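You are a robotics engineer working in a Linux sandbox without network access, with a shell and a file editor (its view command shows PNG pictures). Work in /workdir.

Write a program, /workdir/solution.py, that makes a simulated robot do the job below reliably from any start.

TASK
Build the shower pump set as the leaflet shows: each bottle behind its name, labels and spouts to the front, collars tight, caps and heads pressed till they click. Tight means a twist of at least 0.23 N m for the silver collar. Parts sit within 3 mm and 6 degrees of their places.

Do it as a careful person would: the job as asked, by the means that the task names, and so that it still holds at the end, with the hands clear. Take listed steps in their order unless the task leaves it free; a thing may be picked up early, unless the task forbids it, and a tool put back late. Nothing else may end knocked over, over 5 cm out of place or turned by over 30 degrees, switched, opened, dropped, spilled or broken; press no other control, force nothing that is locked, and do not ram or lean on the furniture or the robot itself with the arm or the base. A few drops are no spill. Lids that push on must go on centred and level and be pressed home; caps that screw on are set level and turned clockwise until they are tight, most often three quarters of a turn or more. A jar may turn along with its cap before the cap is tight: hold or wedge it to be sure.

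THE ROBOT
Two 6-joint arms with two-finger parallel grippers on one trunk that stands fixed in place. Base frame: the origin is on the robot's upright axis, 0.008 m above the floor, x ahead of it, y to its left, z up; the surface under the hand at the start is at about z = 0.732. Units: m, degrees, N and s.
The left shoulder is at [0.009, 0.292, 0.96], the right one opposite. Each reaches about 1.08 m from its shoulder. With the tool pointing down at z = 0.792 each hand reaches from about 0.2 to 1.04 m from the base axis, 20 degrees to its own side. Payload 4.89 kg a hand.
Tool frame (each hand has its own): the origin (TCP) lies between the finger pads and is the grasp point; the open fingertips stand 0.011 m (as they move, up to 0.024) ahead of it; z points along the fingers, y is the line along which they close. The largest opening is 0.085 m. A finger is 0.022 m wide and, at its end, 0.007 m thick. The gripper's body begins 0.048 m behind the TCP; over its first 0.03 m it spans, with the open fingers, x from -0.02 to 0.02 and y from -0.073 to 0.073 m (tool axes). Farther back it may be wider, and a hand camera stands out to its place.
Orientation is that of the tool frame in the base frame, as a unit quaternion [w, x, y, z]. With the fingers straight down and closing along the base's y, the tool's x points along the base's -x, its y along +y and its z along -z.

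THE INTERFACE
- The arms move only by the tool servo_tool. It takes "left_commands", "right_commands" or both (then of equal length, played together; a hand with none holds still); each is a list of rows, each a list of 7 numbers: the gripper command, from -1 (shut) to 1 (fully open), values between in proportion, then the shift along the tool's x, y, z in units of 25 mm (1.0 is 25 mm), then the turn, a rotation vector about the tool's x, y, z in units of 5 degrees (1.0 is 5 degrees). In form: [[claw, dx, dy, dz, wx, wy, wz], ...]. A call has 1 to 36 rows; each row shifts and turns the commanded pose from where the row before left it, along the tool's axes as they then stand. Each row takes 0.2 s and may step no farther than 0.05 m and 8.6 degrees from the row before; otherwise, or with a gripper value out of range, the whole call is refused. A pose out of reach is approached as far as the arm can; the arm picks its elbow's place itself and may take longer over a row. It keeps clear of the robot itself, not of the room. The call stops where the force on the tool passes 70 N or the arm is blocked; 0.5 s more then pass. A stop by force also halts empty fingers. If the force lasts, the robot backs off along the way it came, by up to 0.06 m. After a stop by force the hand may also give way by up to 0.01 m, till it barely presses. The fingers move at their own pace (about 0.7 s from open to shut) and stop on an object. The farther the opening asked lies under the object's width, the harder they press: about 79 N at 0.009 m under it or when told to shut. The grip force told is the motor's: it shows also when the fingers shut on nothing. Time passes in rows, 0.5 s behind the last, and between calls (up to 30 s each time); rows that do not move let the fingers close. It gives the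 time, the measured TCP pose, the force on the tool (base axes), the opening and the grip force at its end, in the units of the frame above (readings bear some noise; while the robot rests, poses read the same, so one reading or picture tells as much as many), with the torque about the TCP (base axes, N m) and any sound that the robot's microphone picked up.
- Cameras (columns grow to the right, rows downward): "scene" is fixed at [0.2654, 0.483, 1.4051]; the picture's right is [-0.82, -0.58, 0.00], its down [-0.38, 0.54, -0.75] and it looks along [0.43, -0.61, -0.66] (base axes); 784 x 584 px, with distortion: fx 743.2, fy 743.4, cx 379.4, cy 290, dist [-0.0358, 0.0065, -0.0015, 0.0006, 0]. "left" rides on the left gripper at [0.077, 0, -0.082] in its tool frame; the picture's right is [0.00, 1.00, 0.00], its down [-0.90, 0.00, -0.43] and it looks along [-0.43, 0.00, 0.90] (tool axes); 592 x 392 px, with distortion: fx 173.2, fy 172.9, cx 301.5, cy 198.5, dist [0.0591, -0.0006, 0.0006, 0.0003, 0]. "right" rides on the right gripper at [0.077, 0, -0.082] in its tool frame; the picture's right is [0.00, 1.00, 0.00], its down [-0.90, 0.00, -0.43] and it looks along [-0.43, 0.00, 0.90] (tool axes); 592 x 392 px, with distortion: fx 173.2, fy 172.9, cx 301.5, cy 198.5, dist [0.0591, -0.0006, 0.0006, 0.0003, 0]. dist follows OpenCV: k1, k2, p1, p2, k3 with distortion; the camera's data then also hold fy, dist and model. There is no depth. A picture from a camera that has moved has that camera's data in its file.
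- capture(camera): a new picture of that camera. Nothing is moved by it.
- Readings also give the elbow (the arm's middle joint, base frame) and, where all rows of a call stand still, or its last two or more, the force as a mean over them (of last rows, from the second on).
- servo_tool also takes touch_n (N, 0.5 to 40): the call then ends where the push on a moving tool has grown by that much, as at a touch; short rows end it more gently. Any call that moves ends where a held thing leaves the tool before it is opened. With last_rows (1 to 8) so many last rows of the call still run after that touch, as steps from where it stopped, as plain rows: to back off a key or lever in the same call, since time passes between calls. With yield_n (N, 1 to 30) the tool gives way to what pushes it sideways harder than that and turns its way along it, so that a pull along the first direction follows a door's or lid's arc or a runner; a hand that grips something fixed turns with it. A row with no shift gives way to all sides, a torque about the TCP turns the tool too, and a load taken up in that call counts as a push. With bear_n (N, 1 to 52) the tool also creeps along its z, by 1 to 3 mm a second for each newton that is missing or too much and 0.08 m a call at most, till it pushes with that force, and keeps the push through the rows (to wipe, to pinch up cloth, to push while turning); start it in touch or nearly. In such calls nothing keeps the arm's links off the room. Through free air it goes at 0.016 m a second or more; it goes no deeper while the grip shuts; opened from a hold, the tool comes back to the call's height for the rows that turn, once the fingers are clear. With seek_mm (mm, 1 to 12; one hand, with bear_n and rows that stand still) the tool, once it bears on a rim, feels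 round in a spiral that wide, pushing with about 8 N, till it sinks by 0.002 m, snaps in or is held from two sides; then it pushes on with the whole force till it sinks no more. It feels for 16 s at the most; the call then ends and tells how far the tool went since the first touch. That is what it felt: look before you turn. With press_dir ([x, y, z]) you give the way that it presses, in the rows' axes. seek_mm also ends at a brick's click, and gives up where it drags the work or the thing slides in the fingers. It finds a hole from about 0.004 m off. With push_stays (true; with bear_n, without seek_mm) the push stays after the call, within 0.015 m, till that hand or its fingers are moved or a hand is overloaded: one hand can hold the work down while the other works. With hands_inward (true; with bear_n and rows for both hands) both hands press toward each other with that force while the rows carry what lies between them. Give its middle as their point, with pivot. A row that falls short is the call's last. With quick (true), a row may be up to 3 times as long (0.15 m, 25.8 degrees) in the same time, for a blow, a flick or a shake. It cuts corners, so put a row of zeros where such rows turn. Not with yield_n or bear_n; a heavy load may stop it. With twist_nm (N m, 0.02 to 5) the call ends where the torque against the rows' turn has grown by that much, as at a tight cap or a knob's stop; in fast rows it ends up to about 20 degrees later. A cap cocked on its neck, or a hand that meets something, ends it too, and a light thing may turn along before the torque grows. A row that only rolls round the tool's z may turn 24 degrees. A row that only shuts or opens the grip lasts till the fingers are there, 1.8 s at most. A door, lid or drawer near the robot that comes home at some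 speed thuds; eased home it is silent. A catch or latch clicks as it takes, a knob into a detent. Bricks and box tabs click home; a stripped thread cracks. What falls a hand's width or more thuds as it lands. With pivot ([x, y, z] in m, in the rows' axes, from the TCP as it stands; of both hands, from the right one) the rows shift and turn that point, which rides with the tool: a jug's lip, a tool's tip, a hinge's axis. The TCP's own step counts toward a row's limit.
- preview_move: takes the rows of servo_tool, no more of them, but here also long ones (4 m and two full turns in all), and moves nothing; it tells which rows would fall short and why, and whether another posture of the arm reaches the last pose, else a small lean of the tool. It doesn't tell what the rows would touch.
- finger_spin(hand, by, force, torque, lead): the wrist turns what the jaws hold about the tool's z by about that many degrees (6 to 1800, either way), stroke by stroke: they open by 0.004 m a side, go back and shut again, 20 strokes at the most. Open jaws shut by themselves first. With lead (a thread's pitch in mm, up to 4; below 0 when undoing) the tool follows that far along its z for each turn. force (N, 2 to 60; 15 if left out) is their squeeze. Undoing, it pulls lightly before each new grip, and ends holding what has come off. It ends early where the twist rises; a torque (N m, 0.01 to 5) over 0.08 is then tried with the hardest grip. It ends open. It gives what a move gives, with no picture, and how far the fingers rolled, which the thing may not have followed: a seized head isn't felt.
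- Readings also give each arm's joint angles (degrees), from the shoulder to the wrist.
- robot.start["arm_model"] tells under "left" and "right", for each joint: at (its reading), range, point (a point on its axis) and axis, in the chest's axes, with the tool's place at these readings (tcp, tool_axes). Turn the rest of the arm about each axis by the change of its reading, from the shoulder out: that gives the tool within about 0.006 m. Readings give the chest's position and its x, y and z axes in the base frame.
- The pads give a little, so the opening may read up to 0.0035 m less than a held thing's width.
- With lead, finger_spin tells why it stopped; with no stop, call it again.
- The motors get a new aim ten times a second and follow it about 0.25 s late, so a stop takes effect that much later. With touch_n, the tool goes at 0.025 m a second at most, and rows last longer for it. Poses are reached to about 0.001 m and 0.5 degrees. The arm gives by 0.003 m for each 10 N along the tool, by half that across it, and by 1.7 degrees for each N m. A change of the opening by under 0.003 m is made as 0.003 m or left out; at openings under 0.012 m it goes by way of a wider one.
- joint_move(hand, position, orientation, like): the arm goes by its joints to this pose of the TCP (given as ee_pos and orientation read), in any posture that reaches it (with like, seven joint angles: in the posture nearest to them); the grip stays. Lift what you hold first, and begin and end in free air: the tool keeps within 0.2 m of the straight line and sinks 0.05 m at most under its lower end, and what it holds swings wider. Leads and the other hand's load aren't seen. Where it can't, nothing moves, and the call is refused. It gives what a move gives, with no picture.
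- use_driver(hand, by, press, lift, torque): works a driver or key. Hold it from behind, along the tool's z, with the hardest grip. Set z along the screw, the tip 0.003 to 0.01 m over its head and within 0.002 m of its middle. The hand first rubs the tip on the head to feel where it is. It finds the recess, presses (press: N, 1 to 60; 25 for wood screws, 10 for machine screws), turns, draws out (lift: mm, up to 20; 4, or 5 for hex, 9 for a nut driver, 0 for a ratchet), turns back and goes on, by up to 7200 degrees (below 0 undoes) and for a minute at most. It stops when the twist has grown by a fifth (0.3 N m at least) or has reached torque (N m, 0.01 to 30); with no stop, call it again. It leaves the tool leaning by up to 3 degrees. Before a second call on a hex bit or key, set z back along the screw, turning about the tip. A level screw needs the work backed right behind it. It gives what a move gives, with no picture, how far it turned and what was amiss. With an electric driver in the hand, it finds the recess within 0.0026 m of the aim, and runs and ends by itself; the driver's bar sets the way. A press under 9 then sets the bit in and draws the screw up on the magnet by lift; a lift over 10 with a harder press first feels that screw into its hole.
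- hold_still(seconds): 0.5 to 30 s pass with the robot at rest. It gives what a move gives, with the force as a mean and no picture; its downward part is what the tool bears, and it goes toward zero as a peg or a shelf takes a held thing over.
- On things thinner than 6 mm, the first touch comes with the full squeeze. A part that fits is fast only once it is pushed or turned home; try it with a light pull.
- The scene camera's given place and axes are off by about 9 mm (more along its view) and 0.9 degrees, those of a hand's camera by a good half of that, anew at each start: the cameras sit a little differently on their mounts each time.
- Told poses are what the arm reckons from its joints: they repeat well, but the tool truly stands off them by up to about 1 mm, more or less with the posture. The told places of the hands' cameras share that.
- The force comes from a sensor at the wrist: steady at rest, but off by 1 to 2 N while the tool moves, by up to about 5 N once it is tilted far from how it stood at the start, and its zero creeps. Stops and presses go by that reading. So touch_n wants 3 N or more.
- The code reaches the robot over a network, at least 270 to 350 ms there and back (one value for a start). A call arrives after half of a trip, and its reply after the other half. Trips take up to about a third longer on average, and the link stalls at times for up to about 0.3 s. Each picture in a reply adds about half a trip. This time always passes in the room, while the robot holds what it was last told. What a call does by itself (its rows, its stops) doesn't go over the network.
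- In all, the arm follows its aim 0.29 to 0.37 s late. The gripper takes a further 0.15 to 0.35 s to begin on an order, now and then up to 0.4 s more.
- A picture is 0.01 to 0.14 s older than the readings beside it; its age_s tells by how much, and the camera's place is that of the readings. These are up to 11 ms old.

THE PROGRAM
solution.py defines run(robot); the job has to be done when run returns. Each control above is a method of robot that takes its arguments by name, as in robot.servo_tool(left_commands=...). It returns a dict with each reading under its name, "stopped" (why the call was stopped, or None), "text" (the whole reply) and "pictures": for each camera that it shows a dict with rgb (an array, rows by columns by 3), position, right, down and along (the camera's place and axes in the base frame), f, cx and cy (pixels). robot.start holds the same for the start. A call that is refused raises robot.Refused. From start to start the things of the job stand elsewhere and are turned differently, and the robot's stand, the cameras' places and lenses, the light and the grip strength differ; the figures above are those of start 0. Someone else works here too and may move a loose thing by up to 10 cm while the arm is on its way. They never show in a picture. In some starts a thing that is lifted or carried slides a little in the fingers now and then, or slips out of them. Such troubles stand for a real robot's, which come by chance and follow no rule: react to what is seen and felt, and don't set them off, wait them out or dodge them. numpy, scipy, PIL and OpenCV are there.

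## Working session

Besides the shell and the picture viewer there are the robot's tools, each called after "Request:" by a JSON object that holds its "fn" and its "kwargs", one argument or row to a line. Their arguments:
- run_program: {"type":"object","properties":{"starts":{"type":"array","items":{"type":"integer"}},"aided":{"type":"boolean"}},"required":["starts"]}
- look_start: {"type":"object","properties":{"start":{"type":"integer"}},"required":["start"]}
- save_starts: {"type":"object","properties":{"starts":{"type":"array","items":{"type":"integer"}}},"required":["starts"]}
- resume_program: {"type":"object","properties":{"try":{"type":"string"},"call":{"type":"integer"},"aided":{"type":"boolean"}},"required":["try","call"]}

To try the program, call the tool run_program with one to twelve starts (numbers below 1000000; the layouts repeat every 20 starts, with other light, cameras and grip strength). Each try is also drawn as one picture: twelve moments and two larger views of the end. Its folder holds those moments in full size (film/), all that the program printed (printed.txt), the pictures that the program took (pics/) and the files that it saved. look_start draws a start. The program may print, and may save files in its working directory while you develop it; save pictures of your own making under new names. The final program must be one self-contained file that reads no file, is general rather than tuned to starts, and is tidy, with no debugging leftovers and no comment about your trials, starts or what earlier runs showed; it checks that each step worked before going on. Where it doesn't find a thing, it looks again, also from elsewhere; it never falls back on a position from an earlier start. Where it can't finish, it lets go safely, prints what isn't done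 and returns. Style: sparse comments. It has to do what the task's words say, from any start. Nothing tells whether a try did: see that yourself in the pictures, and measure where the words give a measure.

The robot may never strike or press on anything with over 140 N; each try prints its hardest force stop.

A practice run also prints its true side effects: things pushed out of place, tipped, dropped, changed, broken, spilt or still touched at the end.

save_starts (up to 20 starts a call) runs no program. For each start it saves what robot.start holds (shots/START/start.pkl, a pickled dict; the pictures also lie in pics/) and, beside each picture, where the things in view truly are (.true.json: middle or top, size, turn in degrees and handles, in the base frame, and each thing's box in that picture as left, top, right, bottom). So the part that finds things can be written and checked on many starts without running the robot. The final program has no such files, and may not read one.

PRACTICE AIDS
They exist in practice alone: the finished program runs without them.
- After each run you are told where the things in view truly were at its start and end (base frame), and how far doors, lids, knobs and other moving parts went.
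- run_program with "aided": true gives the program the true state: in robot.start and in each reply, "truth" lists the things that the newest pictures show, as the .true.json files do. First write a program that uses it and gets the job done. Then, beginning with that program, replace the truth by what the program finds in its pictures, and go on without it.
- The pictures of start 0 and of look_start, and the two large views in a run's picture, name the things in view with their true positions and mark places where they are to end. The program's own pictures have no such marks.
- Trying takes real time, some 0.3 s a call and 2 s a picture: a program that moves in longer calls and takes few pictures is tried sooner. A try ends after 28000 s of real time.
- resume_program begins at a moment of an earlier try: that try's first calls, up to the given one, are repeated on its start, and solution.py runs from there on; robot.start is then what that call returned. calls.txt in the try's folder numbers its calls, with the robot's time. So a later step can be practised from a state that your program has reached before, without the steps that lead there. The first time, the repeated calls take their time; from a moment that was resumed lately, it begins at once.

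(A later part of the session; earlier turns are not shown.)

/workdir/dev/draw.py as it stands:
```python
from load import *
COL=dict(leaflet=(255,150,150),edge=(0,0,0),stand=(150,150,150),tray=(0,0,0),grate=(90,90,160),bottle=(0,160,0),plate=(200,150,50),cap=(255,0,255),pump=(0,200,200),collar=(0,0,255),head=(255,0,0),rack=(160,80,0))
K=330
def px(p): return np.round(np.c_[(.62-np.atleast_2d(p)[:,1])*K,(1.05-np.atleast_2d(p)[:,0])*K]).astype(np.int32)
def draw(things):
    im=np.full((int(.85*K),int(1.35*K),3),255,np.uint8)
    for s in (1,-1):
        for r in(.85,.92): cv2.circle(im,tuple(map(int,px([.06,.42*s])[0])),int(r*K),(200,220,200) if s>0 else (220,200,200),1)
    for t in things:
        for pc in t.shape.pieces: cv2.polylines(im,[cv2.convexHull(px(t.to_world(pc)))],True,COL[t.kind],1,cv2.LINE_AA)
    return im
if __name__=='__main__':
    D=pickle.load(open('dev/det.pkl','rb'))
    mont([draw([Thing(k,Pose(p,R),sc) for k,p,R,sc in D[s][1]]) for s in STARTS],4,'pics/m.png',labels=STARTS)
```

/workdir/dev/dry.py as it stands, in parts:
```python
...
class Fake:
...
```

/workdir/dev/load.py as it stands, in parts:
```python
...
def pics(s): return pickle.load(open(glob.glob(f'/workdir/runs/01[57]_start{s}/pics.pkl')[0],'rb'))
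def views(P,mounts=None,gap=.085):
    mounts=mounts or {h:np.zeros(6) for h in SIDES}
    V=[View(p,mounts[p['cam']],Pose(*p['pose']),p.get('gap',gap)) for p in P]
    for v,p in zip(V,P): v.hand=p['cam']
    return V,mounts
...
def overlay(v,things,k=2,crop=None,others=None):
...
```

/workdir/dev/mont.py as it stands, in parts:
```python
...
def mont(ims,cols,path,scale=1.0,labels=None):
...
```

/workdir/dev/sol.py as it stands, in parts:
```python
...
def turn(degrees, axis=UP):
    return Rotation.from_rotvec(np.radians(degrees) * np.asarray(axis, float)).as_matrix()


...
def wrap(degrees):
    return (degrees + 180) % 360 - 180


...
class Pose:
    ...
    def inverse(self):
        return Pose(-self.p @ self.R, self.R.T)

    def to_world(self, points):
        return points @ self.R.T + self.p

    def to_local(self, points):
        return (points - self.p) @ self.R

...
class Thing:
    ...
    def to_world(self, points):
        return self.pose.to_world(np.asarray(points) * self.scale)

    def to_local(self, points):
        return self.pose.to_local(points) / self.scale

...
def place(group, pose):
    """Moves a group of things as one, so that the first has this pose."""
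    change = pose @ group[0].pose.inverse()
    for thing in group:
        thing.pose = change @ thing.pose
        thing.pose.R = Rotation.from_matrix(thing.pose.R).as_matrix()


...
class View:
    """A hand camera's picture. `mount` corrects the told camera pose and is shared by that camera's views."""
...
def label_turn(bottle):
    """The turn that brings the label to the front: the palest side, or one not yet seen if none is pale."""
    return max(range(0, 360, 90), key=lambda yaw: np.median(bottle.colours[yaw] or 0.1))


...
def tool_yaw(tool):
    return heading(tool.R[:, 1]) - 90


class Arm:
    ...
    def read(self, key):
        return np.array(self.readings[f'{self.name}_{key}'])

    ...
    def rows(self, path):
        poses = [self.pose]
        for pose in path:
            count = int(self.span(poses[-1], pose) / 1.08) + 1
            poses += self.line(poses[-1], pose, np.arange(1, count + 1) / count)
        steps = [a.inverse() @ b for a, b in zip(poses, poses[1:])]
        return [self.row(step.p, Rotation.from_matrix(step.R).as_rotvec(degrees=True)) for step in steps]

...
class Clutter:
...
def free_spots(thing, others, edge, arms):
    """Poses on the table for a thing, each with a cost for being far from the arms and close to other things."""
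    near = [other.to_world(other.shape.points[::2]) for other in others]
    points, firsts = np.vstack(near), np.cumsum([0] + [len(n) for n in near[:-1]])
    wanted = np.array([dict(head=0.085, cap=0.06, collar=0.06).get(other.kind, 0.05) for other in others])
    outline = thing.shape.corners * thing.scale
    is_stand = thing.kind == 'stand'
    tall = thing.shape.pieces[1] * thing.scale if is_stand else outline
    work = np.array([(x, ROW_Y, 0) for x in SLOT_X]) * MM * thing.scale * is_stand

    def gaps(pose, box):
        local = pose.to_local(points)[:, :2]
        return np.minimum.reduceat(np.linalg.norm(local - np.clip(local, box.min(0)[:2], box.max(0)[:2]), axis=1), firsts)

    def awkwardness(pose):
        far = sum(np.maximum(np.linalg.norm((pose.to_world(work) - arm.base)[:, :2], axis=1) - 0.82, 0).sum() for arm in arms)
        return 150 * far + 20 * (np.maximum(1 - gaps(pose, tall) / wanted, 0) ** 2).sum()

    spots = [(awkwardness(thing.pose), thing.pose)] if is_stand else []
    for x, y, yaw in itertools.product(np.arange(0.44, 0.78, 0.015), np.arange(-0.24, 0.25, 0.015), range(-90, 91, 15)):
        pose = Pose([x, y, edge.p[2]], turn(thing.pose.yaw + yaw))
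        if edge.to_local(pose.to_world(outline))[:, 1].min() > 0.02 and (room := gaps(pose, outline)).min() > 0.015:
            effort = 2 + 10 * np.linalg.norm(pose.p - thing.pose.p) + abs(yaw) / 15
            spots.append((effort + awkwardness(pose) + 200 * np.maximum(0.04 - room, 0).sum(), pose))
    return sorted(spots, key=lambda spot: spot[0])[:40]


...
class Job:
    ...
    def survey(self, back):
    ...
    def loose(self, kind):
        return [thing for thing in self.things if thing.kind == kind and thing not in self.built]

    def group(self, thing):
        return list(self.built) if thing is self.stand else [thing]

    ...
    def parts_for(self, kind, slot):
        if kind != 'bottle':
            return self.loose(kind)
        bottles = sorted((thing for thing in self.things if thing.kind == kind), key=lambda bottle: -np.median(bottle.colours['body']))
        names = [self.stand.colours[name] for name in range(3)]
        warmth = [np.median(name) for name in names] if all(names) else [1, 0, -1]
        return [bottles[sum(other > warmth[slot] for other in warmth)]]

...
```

View /workdir/pics/m.png

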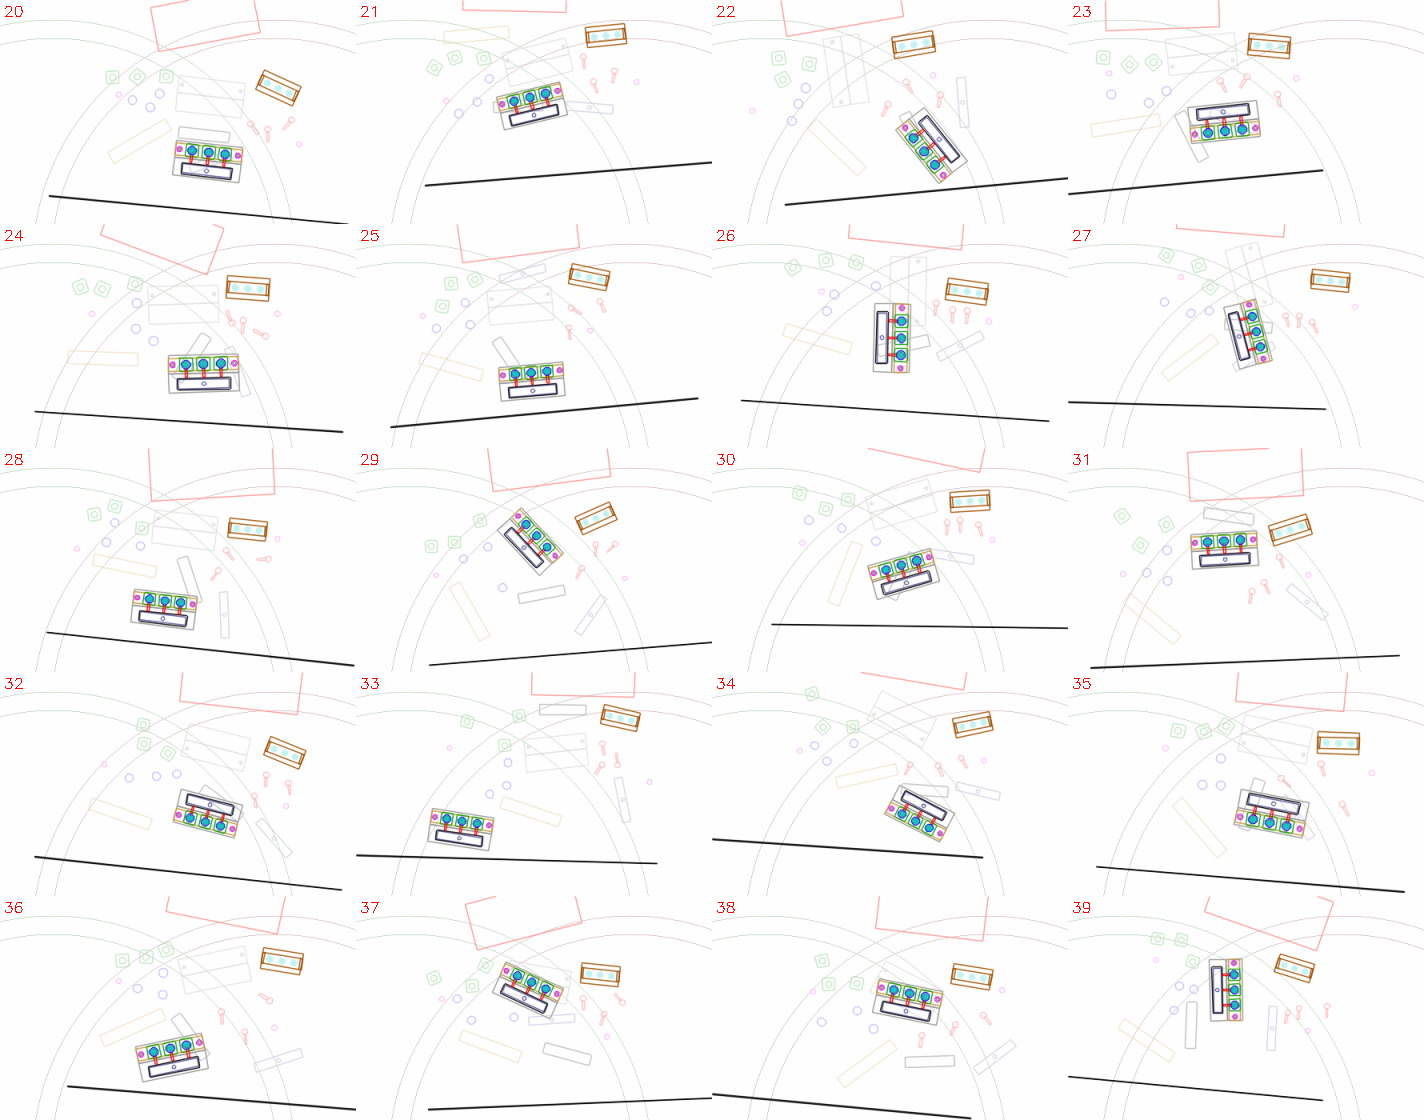

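```bash
cd /workdir && python - <<'E'
s=open('src/d_plan.py').read()
s=s.replace("""        if edge.to_local(pose.to_world(outline))[:, 1].min() > 0.02 and (room := gaps(pose, outline)).min() > 0.015:
            effort = 2 + 10 * np.linalg.norm(pose.p - thing.pose.p) + abs(yaw) / 15
""","""        inset, room = edge.to_local(pose.to_world(outline))[:, 1].min(), gaps(pose, outline)
        if inset > 0.02 and room.min() > 0.015:
            effort = 2 + 10 * np.linalg.norm(pose.p - thing.pose.p) + abs(yaw) / 15 + 50 * max(0.06 - inset, 0)
""")
open('src/d_plan.py','w').write(s)
E
cat > dev/debug.py <<'E'


# ---- practice harness ----
import pickle, sys, time, base64, traceback
LOG = open('log.txt', 'w'); FITS = []; VIEWS = []; STATES = {}; STATE = None; HOOK = None
def log(*a): print(*a, file=LOG, flush=True)
def mm(v): return ' '.join(f'{x*1e3:.1f}' for x in v)
def snap(t): return (t.kind, t.pose.p.copy(), t.pose.R.copy(), t.scale)
class Spy:
    def __init__(s, r): s.r, s.start, s.Refused, s.n = r, r.start, r.Refused, 0
    def capture(s, **k):
        s.n += 1; return s.r.capture(**k)
    def __getattr__(s, name):
        def call(**k):
            r = getattr(s.r, name)(**k); s.n += 1
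            h = 'left' if 'left_commands' in k else 'right'; q = r[h + '_orientation']; rows = k.get(h + '_commands', [[0]])
            R = Rotation.from_quat(np.roll(q, -1)).as_matrix()
            log(f"   #{s.n} t{r['t']:.0f} {h[0]} {sys._getframe(2).f_code.co_name} n{len(rows)} g{(rows[-1][0]+1)*42.5:.0f}", *[f'{a}={b}' for a, b in k.items() if 'comm' not in a], '->', mm(r[h + '_ee_pos']),
                f'y{wrap(tool_yaw(Pose(R=R))):.1f}', 'F', *r[h + '_contact_force'], 'T', r[h + '_ft_torque'][2], f"gap {r[h+'_finger_gap']*1e3:.1f}/{r[h+'_finger_force']:.0f}", (r['stopped'] or '')[:70], r.get('heard') or '')
            return r
        return call
_look = Arm.look
def look(s):
    v = _look(s); v.n = s.robot.n
    VIEWS.append(dict(n=v.n, hand=s.name, tool=(v.tool.p, v.tool.R), gap=float(v.gap), told=(v.told.p, v.told.R), focal=v.focal, centre=v.centre, dist=v.dist, mount=s.mount, png=cv2.imencode('.png', v.rgb)[1]))
    return v
Arm.look = look
_fit = fit
def fit(group, views, others, slack, frame=None):
    shown, pose = _fit(group, views, others, slack, frame); who = sys._getframe(1).f_code.co_name
    if len(views) < 6:
        FITS.append(dict(who=who, n=[v.n for v in views], group=[snap(t) for t in group], others=[snap(t) for t in others if t not in group], slack=slack, frame=frame and (frame.p, frame.R), shown=shown, pose=(pose.p, pose.R)))
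        f = frame or group[0].pose; ch = pose @ group[0].pose.inverse(); T = turn(tool_yaw(views[-1].tool))
        if who != 'sightings' or shown > .3: log(f'  fit{len(FITS)-1} @{views[-1].n} {who} {group[0].kind} {shown:.2f} d', mm((ch.to_world(f.p) - f.p) @ T), 'r', mm(Rotation.from_matrix(ch.R).as_rotvec(degrees=True) @ T / 1e3))
    return shown, pose
def traced(name):
    f = getattr(Job, name)
    def g(s, *a):
        if name == 'install':
            STATES[s.robot.n] = pickle.dumps(dict(things=[snap(t) + (dict(t.colours),) for t in s.things], built=[s.things.index(t) for t in s.built], steps=s.steps, table=s.table, scale=s.scale, edge=(s.edge.p, s.edge.R),
                homes={s.things.index(t): (p.p, p.R) for t, p in s.homes.items()}, mounts=[m.mount for m in s.arms], opening=[m.opening for m in s.arms]))
        log(('\n== ' if name == 'install' else ' ') + name, f'@{s.robot.n}', *[x.name if isinstance(x, Arm) else f'{x.kind} {mm(x.pose.p)} y{x.pose.yaw:.0f} t{x.pose.tilt:.0f}' if isinstance(x, Thing) else f'[{mm(x.p)} y{x.yaw:.0f} t{x.tilt:.0f}]' if isinstance(x, Pose) else x for x in a if not isinstance(x, (View, list))])
        try: r = f(s, *a)
        except Trouble as e:
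            if name in ('install', 'survey'): log('TROUBLE', a, e); print(f'@{s.robot.n}', a, end=' ')
            raise
        if name == 'inspect':
            o = (s.stand.pose @ a[2]).inverse() @ a[1].pose; log('  OFF', a[1].kind, mm(a[2].R @ o.p), f'{o.yaw:.1f}')
        if name == 'survey': log(f'table {s.table:.4f} scale {s.scale:.3f}', *[f'\n  {t.kind} {mm(t.pose.p)} {t.pose.yaw:.0f}' for t in s.things])
        return r
    setattr(Job, name, g)
for _n in 'survey install pick insert release tighten press inspect relocate set_down right recover review'.split():
    if hasattr(Job, _n): traced(_n)
_init = Job.__init__
def init(s, robot):
    _init(s, robot)
    if STATE:
        d = pickle.loads(base64.b64decode(STATE))
        for k, p, R, c, col in d['things']: s.things.append(Thing(k, Pose(p, R), c)); s.things[-1].colours.update(col)
        s.built = [s.things[i] for i in d['built']]; s.stand = s.built[0]; s.steps, s.table, s.scale, s.edge = d['steps'], d['table'], d['scale'], Pose(*d['edge'])
        s.homes = {s.things[i]: Pose(*p) for i, p in d['homes'].items()}
        for a, m, o in zip(s.arms, d['mounts'], d['opening']): a.mount[:] = m; a.opening = o
    if HOOK: HOOK(s)
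Job.__init__ = init
_run = run
def run(robot):
    t0 = time.process_time()
    try: _run(Spy(robot))
    except Exception: log(traceback.format_exc()); raise
    finally:
        pickle.dump(dict(fits=FITS, views=VIEWS, states=STATES), open('dbg.pkl', 'wb')); log(f'cpu {time.process_time()-t0:.0f}')
E
cat > build.py <<'E'
# python build.py [final | RUN_DIR CALL] [hook.py]
import glob,sys,pickle,base64
s=''.join(open(f).read() for f in sorted(glob.glob('/workdir/src/[a-z]_*.py'))); a=sys.argv[1:]
if a[:1]!=['final']:
    s+=open('/workdir/dev/debug.py').read()
    if a and a[-1].endswith('.py'): s+=open(a.pop()).read()
    if a: s+=f"STATE = {base64.b64encode(pickle.load(open(f'/workdir/runs/{a[0]}/dbg.pkl','rb'))['states'][int(a[1])])!r}\n"
compile(s,'solution.py','exec'); open('/workdir/solution.py','w').write(s)
E
cat > dev/dbg.py <<'E'
# python dev/dbg.py RUN fit-ids...   (before/after overlays)
from load import *
class Run:
    def __init__(s,name): s.d=pickle.load(open(f'/workdir/runs/{name}/dbg.pkl','rb')); s.fits=s.d['fits']; s.V={}
    def view(s,n):
        if n not in s.V:
            m=next(v for v in s.d['views'] if v['n']==n); v=View.__new__(View)
            v.rgb=cv2.imdecode(m['png'],1); v.mount=m['mount']; v.tool=Pose(*m['tool']); v.gap=m['gap']; v.told=Pose(*m['told']); v.focal,v.centre,v.dist=m['focal'],m['centre'],m['dist']; v.hand=m['hand']; v.n=n; s.V[n]=v
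        return s.V[n]
    def case(s,i):
        f=s.fits[i]; T=lambda L:[Thing(k,Pose(p,R),c) for k,p,R,c in L]
        return T(f['group']),[s.view(n) for n in f['n']],T(f['others']),f['slack'],f['frame'] and Pose(*f['frame'])
    def show(s,i,r=None,size=420):
        g,V,o,_,fr=s.case(i); place(g,Pose(*s.fits[i]['pose'])); v=V[-1]
        if r is None: r=42 if g[0].kind in('cap','collar','head') else 70 if g[0].kind in('pump','bottle') else 210
        return overlay(v,g,size//(2*r),(g[0].to_world(g[0].shape.middle*(g[0].kind!='pump')),r),o+g)
if __name__=='__main__':
    R=Run(sys.argv[1]); I=[a.split(':') for a in sys.argv[2:]]
    mont([R.show(*map(int,i)) for i in I],min(4,len(I)),'/workdir/pics/m.png',labels=[f"{i[0]} {R.fits[int(i[0])]['who']} {R.fits[int(i[0])]['shown']:.2f}" for i in I])
E
cat > dev/t1.py <<'E'
from load import *
import dry
import importlib; importlib.reload(sol)
from sol import *
for s in (28,):
    j=Job(dry.Fake()); V,M=views(pics(s)[:12],{a.name:a.mount for a in j.arms}); j.tour=lambda b:V; t0=time.time(); j.survey(0)
    print(time.time()-t0,[(t.kind,t.pose.p[:2].round(3)) for t in j.things],[label_turn(b) for b in j.loose('bottle')],[j.parts_for('bottle',k)[0].pose.p[:2] for k in range(3)])
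E
python dev/t1.py; python build.py; wc solution.py
```

```text
32.783082246780396 [('leaflet', array([ 0.866, -0.186])), ('stand', array([ 0.74 , -0.079])), ('plate', array([0.604, 0.149])), ('grate', array([ 0.42 , -0.229])), ('tray', array([ 0.55 , -0.096])), ('rack', array([ 0.742, -0.317])), ('bottle', array([0.799, 0.264])), ('bottle', array([0.83 , 0.187])), ('bottle', array([0.747, 0.084])), ('head', array([ 0.631, -0.395])), ('head', array([ 0.664, -0.236])), ('head', array([ 0.587, -0.205])), ('collar', array([0.694, 0.219])), ('collar', array([0.68, 0.09])), ('collar', array([0.768, 0.187])), ('cap', array([ 0.707, -0.43 ])), ('cap', array([0.66 , 0.309])), ('pump', array([ 0.738, -0.36 ])), ('pump', array([ 0.743, -0.317])), ('pump', array([ 0.747, -0.274]))] [90, 0, 90] [array([0.79927389, 0.26376076]), array([0.74731382, 0.08426077]), array([0.83017278, 0.18692654])]
 1316  7678 65299 solution.py
```

Request:
{"fn": "run_program", "kwargs": {
  "starts": [20,21,26,34]
}}

```text
start 20: the program ran to its end; ended at 1172 s after 582 calls; force stops 0; side effects: none; picture: runs/018_start20/film.png
truly, at the start (base frame, m): pump stand middle [0.683, -0.176, 0.8], turned -97.0 degrees; black drip tray middle [0.54, -0.152, 0.74], turned -97.0 degrees; drip grate middle [0.442, -0.187, 0.744], turned 110.0 degrees; shampoo refill bottle middle [0.758, 0.195, 0.795], turned -87.0 degrees; white pump middle [0.736, -0.392, 0.823], turned -115.0 degrees; conditioner refill bottle middle [0.761, -0.009, 0.795], turned -94.0 degrees; white pump middle [0.717, -0.434, 0.823], turned -115.0 degrees; body wash refill bottle middle [0.76, 0.1, 0.795], turned -128.0 degrees; white pump middle [0.698, -0.475, 0.823], turned -115.0 degrees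; bamboo top plate middle [0.516, 0.093, 0.737], turned 120.0 degrees; silver collar middle [0.696, 0.015, 0.74], turned -84.0 degrees; black pump head middle [0.567, -0.339, 0.742], turned -56.0 degrees; silver collar middle [0.644, 0.051, 0.74], turned -96.0 degrees; black pump head middle [0.543, -0.393, 0.742], turned -89.0 degrees; silver collar middle [0.672, 0.119, 0.74], turned 11.0 degrees; black pump head middle [0.582, -0.473, 0.742], turned -129.0 degrees
truly, at the end (base frame, m): pump stand middle [0.44, -0.165, 0.8], turned -97.0 degrees; black drip tray middle [0.404, -0.162, 0.755], turned -97.0 degrees; drip grate middle [0.406, -0.163, 0.762], turned -97.0 degrees; shampoo refill bottle middle [0.481, -0.106, 0.809], turned -97.0 degrees; white pump middle [0.481, -0.106, 0.835], turned 172.0 degrees; conditioner refill bottle middle [0.474, -0.168, 0.809], turned -97.0 degrees; white pump middle [0.474, -0.168, 0.835], turned 172.0 degrees; body wash refill bottle middle [0.466, -0.231, 0.809], turned -97.0 degrees; white pump middle [0.467, -0.231, 0.835], turned 142.0 degrees; bamboo top plate middle [0.474, -0.169, 0.852], turned 83.0 degrees; silver collar middle [0.474, -0.168, 0.869], turned 173.0 degrees; black pump head middle [0.464, -0.104, 0.91], turned -97.0 degrees; silver collar middle [0.481, -0.106, 0.869], turned 162.0 degrees; black pump head middle [0.456, -0.166, 0.91], turned -97.0 degrees; silver collar middle [0.466, -0.231, 0.869], turned -124.0 degrees; black pump head middle [0.449, -0.228, 0.91], turned -97.0 degrees
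@64 ('grate', 0) Trying again: the grate does not go into its seat.
@130 ('bottle', 1) Trying again: the bottle has moved.
@135 ('bottle', 1) Trying again: the bottle has moved.
@256 ('cap', 1) Trying again: the cap does not go into its seat.
@265 ('cap', 1) Trying again: the cap has moved.
@270 ('cap', 1) Trying again: the cap has moved.

start 21: the program ran to its end; ended at 397 s after 223 calls; force stops 0; side effects: none; picture: runs/018_start21/film.png
truly, at the start (base frame, m): pump stand middle [0.817, -0.066, 0.812], turned -76.0 degrees; black drip tray middle [0.649, 0.008, 0.754], turned 92.0 degrees; drip grate middle [0.645, -0.263, 0.757], turned -95.0 degrees; shampoo refill bottle middle [0.795, 0.324, 0.806], turned -120.0 degrees; white pump middle [0.912, -0.281, 0.834], turned -83.0 degrees; conditioner refill bottle middle [0.831, 0.137, 0.806], turned -77.0 degrees; white pump middle [0.917, -0.325, 0.834], turned -83.0 degrees; body wash refill bottle middle [0.832, 0.247, 0.806], turned -71.0 degrees; white pump middle [0.922, -0.369, 0.834], turned -83.0 degrees; bamboo top plate middle [0.92, 0.164, 0.75], turned 95.0 degrees; silver collar middle [0.753, 0.116, 0.753], turned -82.0 degrees; black pump head middle [0.82, -0.241, 0.755], turned -84.0 degrees; silver collar middle [0.667, 0.163, 0.753], turned -83.0 degrees; black pump head middle [0.726, -0.283, 0.755], turned -70.0 degrees; silver collar middle [0.621, 0.231, 0.753], turned 19.0 degrees; black pump head middle [0.767, -0.355, 0.755], turned -100.0 degrees
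truly, at the end (base frame, m): pump stand middle [0.817, -0.066, 0.812], turned -76.0 degrees; black drip tray middle [0.783, -0.075, 0.767], turned 104.0 degrees; drip grate middle [0.655, -0.265, 0.757], turned -95.0 degrees; shampoo refill bottle middle [0.795, 0.324, 0.806], turned -120.0 degrees; white pump middle [0.912, -0.281, 0.834], turned -83.0 degrees; conditioner refill bottle middle [0.831, 0.137, 0.806], turned -77.0 degrees; white pump middle [0.917, -0.325, 0.834], turned -83.0 degrees; body wash refill bottle middle [0.832, 0.247, 0.806], turned -71.0 degrees; white pump middle [0.922, -0.369, 0.834], turned -83.0 degrees; bamboo top plate middle [0.92, 0.164, 0.75], turned 95.0 degrees; silver collar middle [0.753, 0.116, 0.753], turned -82.0 degrees; black pump head middle [0.82, -0.241, 0.755], turned -84.0 degrees; silver collar middle [0.667, 0.163, 0.753], turned -83.0 degrees; black pump head middle [0.726, -0.283, 0.755], turned -70.0 degrees; silver collar middle [0.621, 0.231, 0.753], turned 19.0 degrees; black pump head middle [0.767, -0.355, 0.755], turned -100.0 degrees
@75 ('grate', 0) Trying again: the grate does not go into its seat.
@113 ('grate', 0) Trying again: the grate does not go into its seat.
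@145 ('grate', 0) Trying again: the grate does not go into its seat.
@182 ('grate', 0) Trying again: the grate does not go into its seat.
@215 ('grate', 0) Trying again: the grate does not go into its seat.
Stopped: the grate does not go into its seat. Not fitted: grate 1, bottle 1, bottle 2, bottle 3, plate 1, cap 1, cap 2, pump 1, pump 2, pump 3, collar 1, collar 2, collar 3, head 1, head 2, head 3

start 26: the program ran to its end; ended at 423 s after 239 calls; force stops 0; side effects: none; picture: runs/018_start26/film.png
truly, at the start (base frame, m): pump stand middle [0.796, -0.121, 0.82], turned 179.0 degrees; black drip tray middle [0.591, -0.103, 0.759], turned 101.0 degrees; drip grate middle [0.59, -0.319, 0.762], turned -63.0 degrees; shampoo refill bottle middle [0.886, 0.315, 0.814], turned -56.0 degrees; white pump middle [0.802, -0.298, 0.843], turned -98.0 degrees; conditioner refill bottle middle [0.906, 0.076, 0.814], turned -111.0 degrees; white pump middle [0.796, -0.345, 0.843], turned -98.0 degrees; body wash refill bottle middle [0.914, 0.19, 0.814], turned -79.0 degrees; white pump middle [0.789, -0.391, 0.843], turned -98.0 degrees; bamboo top plate middle [0.616, 0.222, 0.755], turned -106.0 degrees; silver collar middle [0.817, 0.001, 0.758], turned 155.0 degrees; black pump head middle [0.733, -0.226, 0.76], turned -97.0 degrees; silver collar middle [0.722, 0.186, 0.758], turned -107.0 degrees; black pump head middle [0.708, -0.289, 0.76], turned -94.0 degrees; silver collar middle [0.784, 0.157, 0.758], turned 154.0 degrees; black pump head middle [0.704, -0.345, 0.76], turned -94.0 degrees
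truly, at the end (base frame, m): pump stand middle [0.796, -0.122, 0.82], turned 179.0 degrees; black drip tray middle [0.796, -0.085, 0.773], turned -1.0 degrees; drip grate middle [0.592, -0.319, 0.762], turned -63.0 degrees; shampoo refill bottle middle [0.886, 0.315, 0.814], turned -56.0 degrees; white pump middle [0.802, -0.298, 0.843], turned -98.0 degrees; conditioner refill bottle middle [0.906, 0.076, 0.814], turned -111.0 degrees; white pump middle [0.796, -0.345, 0.843], turned -98.0 degrees; body wash refill bottle middle [0.914, 0.19, 0.814], turned -79.0 degrees; white pump middle [0.789, -0.391, 0.843], turned -98.0 degrees; bamboo top plate middle [0.616, 0.222, 0.755], turned -106.0 degrees; silver collar middle [0.817, 0.001, 0.758], turned 155.0 degrees; black pump head middle [0.733, -0.226, 0.76], turned -97.0 degrees; silver collar middle [0.722, 0.186, 0.758], turned -107.0 degrees; black pump head middle [0.708, -0.289, 0.76], turned -94.0 degrees; silver collar middle [0.784, 0.157, 0.758], turned 154.0 degrees; black pump head middle [0.704, -0.345, 0.76], turned -94.0 degrees
@67 ('grate', 0) Trying again: the grate does not go into its seat.
@110 ('grate', 0) Trying again: the grate does not go into its seat.
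@153 ('grate', 0) Trying again: the grate does not go into its seat.
@191 ('grate', 0) Trying again: the grate does not go into its seat.
@231 ('grate', 0) Trying again: the grate does not go into its seat.
Stopped: the grate does not go into its seat. Not fitted: grate 1, bottle 1, bottle 2, bottle 3, plate 1, cap 1, cap 2, pump 1, pump 2, pump 3, collar 1, collar 2, collar 3, head 1, head 2, head 3

start 34: the program crashed; ended at 357 s after 181 calls; force stops 0; side effects: ps grate is still touched; picture: runs/018_start34/film.png
truly, at the start (base frame, m): pump stand middle [0.872, -0.098, 0.81], turned 63.0 degrees; black drip tray middle [0.603, -0.185, 0.755], turned 86.0 degrees; drip grate middle [0.6, -0.387, 0.758], turned 77.0 degrees; shampoo refill bottle middle [0.968, 0.242, 0.805], turned 109.0 degrees; white pump middle [0.844, -0.326, 0.831], turned -78.0 degrees; conditioner refill bottle middle [0.844, 0.088, 0.805], turned -85.0 degrees; white pump middle [0.852, -0.367, 0.831], turned -78.0 degrees; body wash refill bottle middle [0.842, 0.201, 0.805], turned -137.0 degrees; white pump middle [0.861, -0.409, 0.831], turned -78.0 degrees; bamboo top plate middle [0.658, 0.035, 0.752], turned -77.0 degrees; silver collar middle [0.781, 0.084, 0.755], turned -83.0 degrees; black pump head middle [0.686, -0.123, 0.756], turned -118.0 degrees; silver collar middle [0.714, 0.186, 0.755], turned -102.0 degrees; black pump head middle [0.682, -0.243, 0.756], turned -69.0 degrees; silver collar middle [0.773, 0.232, 0.755], turned -119.0 degrees; black pump head middle [0.712, -0.331, 0.756], turned -61.0 degrees
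truly, at the end (base frame, m): pump stand middle [0.872, -0.098, 0.81], turned 63.0 degrees; black drip tray middle [0.903, -0.113, 0.768], turned 63.0 degrees; drip grate middle [0.905, -0.116, 0.802], turned -117.0 degrees; shampoo refill bottle middle [0.968, 0.242, 0.805], turned 109.0 degrees; white pump middle [0.844, -0.326, 0.831], turned -78.0 degrees; conditioner refill bottle middle [0.844, 0.088, 0.805], turned -85.0 degrees; white pump middle [0.852, -0.367, 0.831], turned -78.0 degrees; body wash refill bottle middle [0.842, 0.201, 0.805], turned -137.0 degrees; white pump middle [0.861, -0.409, 0.831], turned -78.0 degrees; bamboo top plate middle [0.658, 0.035, 0.752], turned -77.0 degrees; silver collar middle [0.781, 0.084, 0.755], turned -83.0 degrees; black pump head middle [0.686, -0.123, 0.756], turned -118.0 degrees; silver collar middle [0.714, 0.186, 0.755], turned -102.0 degrees; black pump head middle [0.682, -0.243, 0.756], turned -69.0 degrees; silver collar middle [0.773, 0.232, 0.755], turned -119.0 degrees; black pump head middle [0.712, -0.331, 0.756], turned -61.0 degrees
work()
    ~~~~~~~~^^
  File "solution.py", line 1233, in work
    self.persist(lambda _: self.install(*self.steps[0]), 5)
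    ~~~~~~~~~~~~^^^^^^^^^^^^^^^^^^^^^^^^^^^^^^^^^^^^^^^^^^^
  File "solution.py", line 1227, in persist
    raise last
  File "solution.py", line 1222, in persist
    self.empty_hands()
    ~~~~~~~~~~~~~~~~^^
  File "solution.py", line 1217, in empty_hands
    self.set_down(arm, self.homes[arm.load[0]])
    ~~~~~~~~~~~~~^^^^^^^^^^^^^^^^^^^^^^^^^^^^^^
  File "solution.py", line 1288, in g
    try: r = f(s, *a)
             ~^^^^^^^
  File "solution.py", line 1050, in set_down
    self.travel(arm, self.hover(arm, thing, goal, thing.pose.inverse() @ arm.pose))
    ~~~~~~~~~~~^^^^^^^^^^^^^^^^^^^^^^^^^^^^^^^^^^^^^^^^^^^^^^^^^^^^^^^^^^^^^^^^^^^^
  File "solution.py", line 956, in travel
    arm.servo(arm.rows(route(arm, end, Clutter(self.besides(arm.load), self.table), cruise, 0.5 if heavy else 1)))
                       ~~~~~^^^^^^^^^^^^^^^^^^^^^^^^^^^^^^^^^^^^^^^^^^^^^^^^^^^^^^^^^^^^^^^^^^^^^^^^^^^^^^^^^^^^
  File "solution.py", line 776, in route
    raise Trouble('there is no clear way')
<run_path>.Trouble: there is no clear way

During handling of the above exception, another exception occurred:

Traceback (most recent call last):
  File "solution.py", line 1313, in run
    try: _run(Spy(robot))
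         ~~~~^^^^^^^^^^^^
  File "solution.py", line 1243, in run
    job.empty_hands()
    ~~~~~~~~~~~~~~~^^
  File "solution.py", line 1217, in empty_hands
    self.set_down(arm, self.homes[arm.load[0]])
    ~~~~~~~~~~~~~^^^^^^^^^^^^^^^^^^^^^^^^^^^^^^
  File "solution.py", line 1288, in g
    try: r = f(s, *a)
             ~^^^^^^^
  File "solution.py", line 1050, in set_down
    self.travel(arm, self.hover(arm, thing, goal, thing.pose.inverse() @ arm.pose))
    ~~~~~~~~~~~^^^^^^^^^^^^^^^^^^^^^^^^^^^^^^^^^^^^^^^^^^^^^^^^^^^^^^^^^^^^^^^^^^^^
  File "solution.py", line 956, in travel
    arm.servo(arm.rows(route(arm, end, Clutter(self.besides(arm.load), self.table), cruise, 0.5 if heavy else 1)))
                       ~~~~~^^^^^^^^^^^^^^^^^^^^^^^^^^^^^^^^^^^^^^^^^^^^^^^^^^^^^^^^^^^^^^^^^^^^^^^^^^^^^^^^^^^^
  File "solution.py", line 776, in route
    raise Trouble('there is no clear way')
<run_path>.Trouble: there is no clear way
```

```bash
cd /workdir; sed -n '/== install @18/,/TROUBLE/p' runs/018_start20/log.txt | cut -c1-150
```

```text
== install @18 tray 0
 pick @18 left tray 540.7 -151.2 732.2 y84 t0 [0.0 0.0 30.0 y180 t180]
   #19 t58 r park n18 g85 -> 380.1 -618.9 1080.6 y-0.2 F 0.3 -0.6 0.1 T 0.01 gap 85.3/0  
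   #20 t65 l travel n28 g52 -> 539.7 -152.2 902.7 y83.4 F 0.2 -0.2 0.2 T 0.0 gap 52.5/0  
  fit0 @21 track tray 0.66 d 2.3 0.0 0.0 r 0.0 0.0 0.4
   #22 t68 l go n6 g52 -> 541.8 -148.7 788.7 y83.8 F -0.1 0.2 0.5 T 0.02 gap 52.5/0  
   #23 t70 l feel n6 g52 touch_n=5 -> 541.0 -148.8 762.7 y84.2 F -0.3 0.3 1.0 T 0.01 gap 52.5/0  
  fit1 @24 track tray 0.47 d -0.3 -0.2 0.0 r 0.0 0.0 0.6
  fit2 @24 sightings tray 0.48 d 0.6 0.4 0.0 r 0.0 0.0 -0.4
  fit3 @24 sightings tray 0.38 d -0.0 -0.2 0.0 r 0.0 0.0 0.5
  fit4 @24 sightings tray 0.33 d -0.0 0.2 -0.0 r 0.0 0.0 -2.8
   #25 t72 l grip n1 g39 -> 541.0 -148.8 763.1 y84.2 F -0.1 0.1 1.2 T 0.02 gap 42.8/24  
 insert @25 left tray 541.0 -149.2 732.2 y84 t0 [0.0 -36.4 14.2 y180 t0]
   #26 t76 l travel n16 g39 -> 647.6 -171.2 818.7 y83.2 F 0.0 0.1 -0.3 T 0.02 gap 42.8/23  
  fit6 @27 track stand 0.79 d 0.0 0.3 -0.0 r 0.0 0.0 -0.0
  fit7 @27 held_at tray 0.77 d -2.3 -0.1 -0.1 r -0.0 -0.5 -0.6
  fit8 @27 held_at tray 0.77 d -2.3 -0.0 -0.8 r -0.0 -0.3 -0.6
  fit9 @27 sight stand 0.84 d -0.0 0.2 0.1 r -0.4 -0.1 0.1
   #28 t78 l go n2 g39 -> 647.4 -168.9 811.0 y84.4 F -0.3 0.1 0.3 T 0.02 gap 42.8/24  
   #29 t80 l feel n4 g39 touch_n=5 -> 647.7 -168.1 795.6 y84.4 F 0.1 0.3 0.3 T 0.02 gap 42.8/24  
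  fit10 @30 held_at tray 0.84 d -0.2 -0.1 -0.1 r -0.0 -0.3 -0.1
  fit11 @30 held_at tray 0.84 d -0.2 -0.1 -0.3 r -0.0 -0.1 -0.1
  fit12 @30 sight stand 0.76 d -0.3 0.1 0.3 r -0.2 0.0 0.1
   #31 t82 l align n1 g39 -> 646.3 -168.8 793.6 y84.4 F 0.3 0.5 0.4 T 0.02 gap 42.8/24  
   #32 t83 l align n1 g39 -> 646.4 -168.8 791.3 y84.4 F 0.3 0.4 0.4 T 0.01 gap 42.8/24  
   #33 t84 l align n1 g39 -> 647.5 -168.0 789.5 y84.4 F 0.4 0.2 0.1 T 0.02 gap 42.8/23  
   #34 t85 l align n1 g39 -> 647.3 -169.1 788.1 y84.4 F 0.1 0.4 0.0 T 0.01 gap 42.8/24  
   #35 t86 l align n1 g39 -> 646.3 -168.7 785.7 y84.4 F 0.4 0.3 0.5 T 0.02 gap 42.8/24  
   #36 t87 l align n1 g39 -> 647.4 -169.0 784.5 y84.4 F -0.1 0.0 -0.1 T 0.01 gap 42.8/24  
   #37 t89 l feel n5 g39 touch_n=5 -> 647.4 -169.1 777.6 y84.4 F 0.0 0.7 0.5 T 0.02 gap 42.8/24 stopped in row 5 (left hand): the force on the tool ch
 release @37 left
   #38 t91 l grip n1 g50 -> 646.9 -169.1 777.5 y84.4 F -2.5 0.4 0.1 T 0.03 gap 50.5/0  
   #39 t92 l go n3 g50 -> 647.3 -168.9 809.1 y84.4 F -0.3 0.2 -0.3 T 0.0 gap 50.8/0  
 inspect @39 left tray 647.6 -171.8 746.5 y84 t1 [0.0 -36.4 14.2 y180 t0]
  fit13 @40 sight stand 0.75 d 0.4 -0.4 -0.0 r -0.4 0.0 -0.1
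  fit14 @40 inspect tray 0.89 d 0.2 -0.1 0.5 r 0.0 0.2 -0.2
  OFF tray 0.4 0.2 0.5 -0.0

== install @40 grate 0
 pick @40 left grate 442.6 -185.9 732.2 y110 t0 [0.0 0.0 33.1 y-90 t180]
   #41 t102 l travel n36 g24 -> 457.2 -183.6 902.8 y-142.6 F 0.5 0.5 0.7 T 0.01 gap 23.5/0  
   #42 t104 l travel n5 g24 -> 442.6 -184.7 903.2 y-159.7 F 0.1 0.1 0.1 T 0.01 gap 23.5/0  
  fit15 @43 track grate 0.80 d 1.2 0.3 0.0 r 0.0 0.0 0.0
   #44 t106 l go n5 g24 -> 441.7 -186.0 799.9 y-159.7 F 0.3 0.1 0.5 T 0.01 gap 23.5/0  
   #45 t108 l feel n7 g24 touch_n=5 -> 441.8 -187.1 765.9 y-159.7 F 0.2 0.4 0.7 T 0.03 gap 23.5/0  
  fit16 @46 track grate 0.62 d -0.4 -0.1 0.0 r 0.0 0.0 -0.0
   #47 t111 l grip n1 g9 -> 441.7 -187.0 766.1 y-159.7 F -0.1 0.5 0.5 T 0.02 gap 14.0/38  
 insert @47 left grate 442.1 -186.9 732.2 y110 t0 [-0.0 -36.4 18.2 y0 t0]
   #48 t119 l travel n34 g9 -> 647.5 -171.4 815.3 y-6.5 F 0.1 0.1 -0.1 T 0.01 gap 14.0/39  
  fit17 @49 track stand 0.60 d 0.9 -0.6 -0.0 r 0.0 -0.0 0.0
  fit22 @49 held_at grate 0.63 d 0.7 0.1 -0.2 r -0.0 -0.4 -0.1
  fit23 @49 held_at grate 0.63 d 0.7 0.1 -0.2 r -0.0 -0.5 -0.1
  fit24 @49 sight stand 0.61 d -0.4 -0.1 -0.4 r 0.0 -0.9 -0.0
  fit25 @49 sight tray 0.52 d 1.5 -0.5 0.0 r -0.1 0.1 0.1
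   #50 t122 l go n2 g9 -> 649.0 -173.5 810.7 y-6.5 F -0.2 0.6 -0.1 T 0.03 gap 14.0/39  
  fit26 @51 held_at grate 0.67 d -0.1 0.2 0.1 r 0.0 0.1 0.0
  fit27 @51 held_at grate 0.67 d -0.1 0.2 0.1 r 0.0 0.1 0.0
  fit28 @51 sight stand 0.68 d -0.5 -0.1 -0.0 r 0.1 -0.8 0.0
  fit29 @51 sight tray 0.46 d -0.0 -0.3 -0.0 r -0.0 0.1 0.1
   #52 t124 l align n1 g9 -> 648.9 -173.3 809.3 y-6.5 F 0.4 0.3 0.2 T 0.02 gap 14.0/39  
   #53 t125 l align n1 g9 -> 648.1 -173.3 806.8 y-6.5 F 0.6 0.5 -0.2 T 0.02 gap 14.0/39  
   #54 t126 l align n1 g9 -> 648.8 -173.8 805.1 y-6.5 F 0.1 0.6 0.1 T 0.01 gap 14.0/39  
   #55 t128 l feel n10 g9 touch_n=5 -> 649.5 -174.2 797.2 y-6.5 F 0.2 0.7 2.0 T 0.05 gap 14.0/39 stopped in row 6 (left hand): the force on the tool c
   #56 t129 l go n2 g9 -> 648.3 -173.8 810.7 y-6.5 F 0.6 0.6 -0.5 T 0.01 gap 14.0/39  
  fit30 @57 held_at grate 0.67 d 0.2 -0.1 -0.4 r 0.0 -0.2 0.0
  fit31 @57 held_at grate 0.67 d 0.2 -0.1 -0.4 r 0.0 -0.2 0.0
  fit32 @57 sight stand 0.64 d 0.2 -0.0 -0.1 r 0.1 -0.4 0.0
  fit33 @57 sight tray 0.47 d 0.4 -0.8 0.0 r -0.0 0.1 -0.3
   #58 t131 l align n1 g9 -> 649.3 -173.9 809.1 y-6.5 F 0.4 0.2 -0.4 T 0.0 gap 14.0/38  
   #59 t132 l align n1 g9 -> 649.2 -174.2 807.2 y-6.5 F -0.2 0.6 -0.1 T 0.01 gap 14.0/39  
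   #60 t134 l feel n11 g9 touch_n=5 -> 649.0 -174.8 797.6 y-6.5 F -0.6 0.5 1.5 T 0.03 gap 14.0/39 stopped in row 7 (left hand): the force on the tool 
   #61 t136 l go n2 g9 -> 649.3 -174.5 810.6 y-6.5 F 0.0 0.5 -0.7 T 0.01 gap 14.0/38  
  fit34 @62 held_at grate 0.66 d -0.3 0.3 0.1 r 0.1 0.1 0.0
  fit35 @62 held_at grate 0.66 d -0.3 0.3 0.2 r 0.1 0.1 0.0
  fit36 @62 sight stand 0.70 d -0.6 0.4 -0.4 r 0.0 -0.8 -0.0
  fit37 @62 sight tray 0.63 d -0.0 -0.0 -0.0 r 0.0 0.0 -0.0
   #63 t139 l feel n13 g9 touch_n=5 -> 649.9 -174.9 797.5 y-6.5 F 0.0 0.9 1.8 T 0.0 gap 14.0/39 stopped in row 9 (left hand): the force on the tool ch
   #64 t140 l go n2 g9 -> 649.1 -173.2 810.5 y-6.5 F 0.3 0.4 -1.5 T 0.02 gap 14.0/39  
TROUBLE ('grate', 0) the grate does not go into its seat
```

```bash
cd /workdir && cat > dev/t1.py <<'E'
from dbg import *
R=Run('018_start20'); ims=[]
for i in (0,14,28,37):
    g,V,o,_,fr=R.case(i); place(g,Pose(*R.fits[i]['pose'])); ims.append(overlay(V[0],g,3,None,o+g)[150:950,380:1400])
mont(ims,2,'pics/m.png',.9)
E
python dev/t1.py; grep -h "sight stand" runs/018_start20/log.txt | awk '{printf "%s(%s,%s,%s) ", $5,$9,$11,$12}'; grep -h OFF runs/018_start*/log.txt | tr '\n' ';'
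```

```text
0.84(0.1,-0.4,-0.1) 0.76(0.3,-0.2,0.0) 0.75(-0.0,-0.4,0.0) 0.61(-0.4,0.0,-0.9) 0.68(-0.0,0.1,-0.8) 0.64(-0.1,0.1,-0.4) 0.70(-0.4,0.0,-0.8) 0.69(-0.1,0.1,-0.7) 0.67(-0.3,0.0,-0.7) 0.57(-0.1,-0.0,-0.6) 0.61(0.7,0.1,-0.0) 0.62(0.5,0.1,-0.0) 0.63(0.6,0.1,-0.1) 0.59(0.1,0.0,-0.3) 0.58(0.1,-0.0,0.0) 0.57(0.1,-0.0,0.0) 0.53(-0.0,-0.0,-0.0) 0.56(0.1,-0.1,0.1) 0.56(0.2,-0.1,0.1) 0.60(-0.2,-0.3,0.1) 0.58(-0.4,-0.3,0.1) 0.58(-0.3,0.0,0.0) 0.56(-0.2,0.0,-0.1) 0.54(-0.2,0.0,-0.1) 0.56(-0.2,0.0,-0.1) 0.65(1.3,0.0,-0.2) 0.64(1.1,0.0,-0.2) 0.64(0.9,0.0,-0.1) 0.62(1.1,0.0,-0.1) 0.65(1.0,0.0,-0.1) 0.64(1.2,0.0,-0.1) 0.64(0.9,0.0,-0.1) 0.60(0.2,0.1,-0.1) 0.63(0.3,0.1,-0.0) 0.64(0.4,0.1,-0.1) 0.61(0.4,0.1,-0.2) 0.64(0.4,0.1,-0.1) 0.65(0.3,0.1,0.0) 0.57(0.2,0.2,-0.0) 0.60(0.2,0.2,0.2) 0.62(0.4,0.2,0.3) 0.54(-1.0,-0.1,0.2) 0.54(-0.9,-0.2,0.3) 0.51(-0.9,0.1,0.3) 0.57(-0.5,-0.1,0.3) 0.56(-0.2,-0.2,0.3) 0.52(-0.1,0.0,0.2) 0.53(0.1,-0.1,0.5) 0.55(0.0,-0.2,0.3) 0.48(-0.8,0.1,-0.1) 0.60(-0.8,-0.3,0.2) 0.58(-0.8,-0.3,0.3) 0.53(-0.5,-0.3,0.2) 0.59(0.5,-0.2,0.3) 0.60(0.5,-0.3,0.2) 0.55(0.5,-0.3,0.1) 0.56(1.0,-0.3,0.4) 0.56(0.9,-0.3,0.4) 0.56(0.8,-0.3,0.3)   OFF tray 0.4 0.2 0.5 -0.0;  OFF grate 1.7 1.4 0.0 0.1;  OFF bottle 0.2 -0.4 -0.6 -0.3;  OFF bottle 0.0 -0.2 -0.2 0.6;  OFF bottle -0.4 0.0 -0.4 -0.4;  OFF plate -0.1 -0.2 -0.6 -0.1;  OFF cap -0.1 0.7 0.1 0.1;  OFF cap 0.4 -0.6 -0.1 0.4;  OFF pump -0.3 0.3 0.0 -0.1;  OFF pump -0.1 0.1 -0.0 -0.1;  OFF pump -0.4 -0.5 -0.0 0.0;  OFF collar 0.9 -0.3 0.0 0.1;  OFF collar 1.0 -1.1 0.1 0.1;  OFF collar 0.4 -0.7 0.1 -0.0;  OFF head 1.0 -2.3 -0.3 0.3;  OFF head 0.9 -1.7 -0.1 -0.1;  OFF head 0.2 -2.0 -0.6 0.1;  OFF tray 0.2 -0.4 -0.2 0.1;  OFF tray 0.7 0.2 -1.2 -0.3;  OFF tray -0.7 -0.5 -1.0 -0.2;
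```

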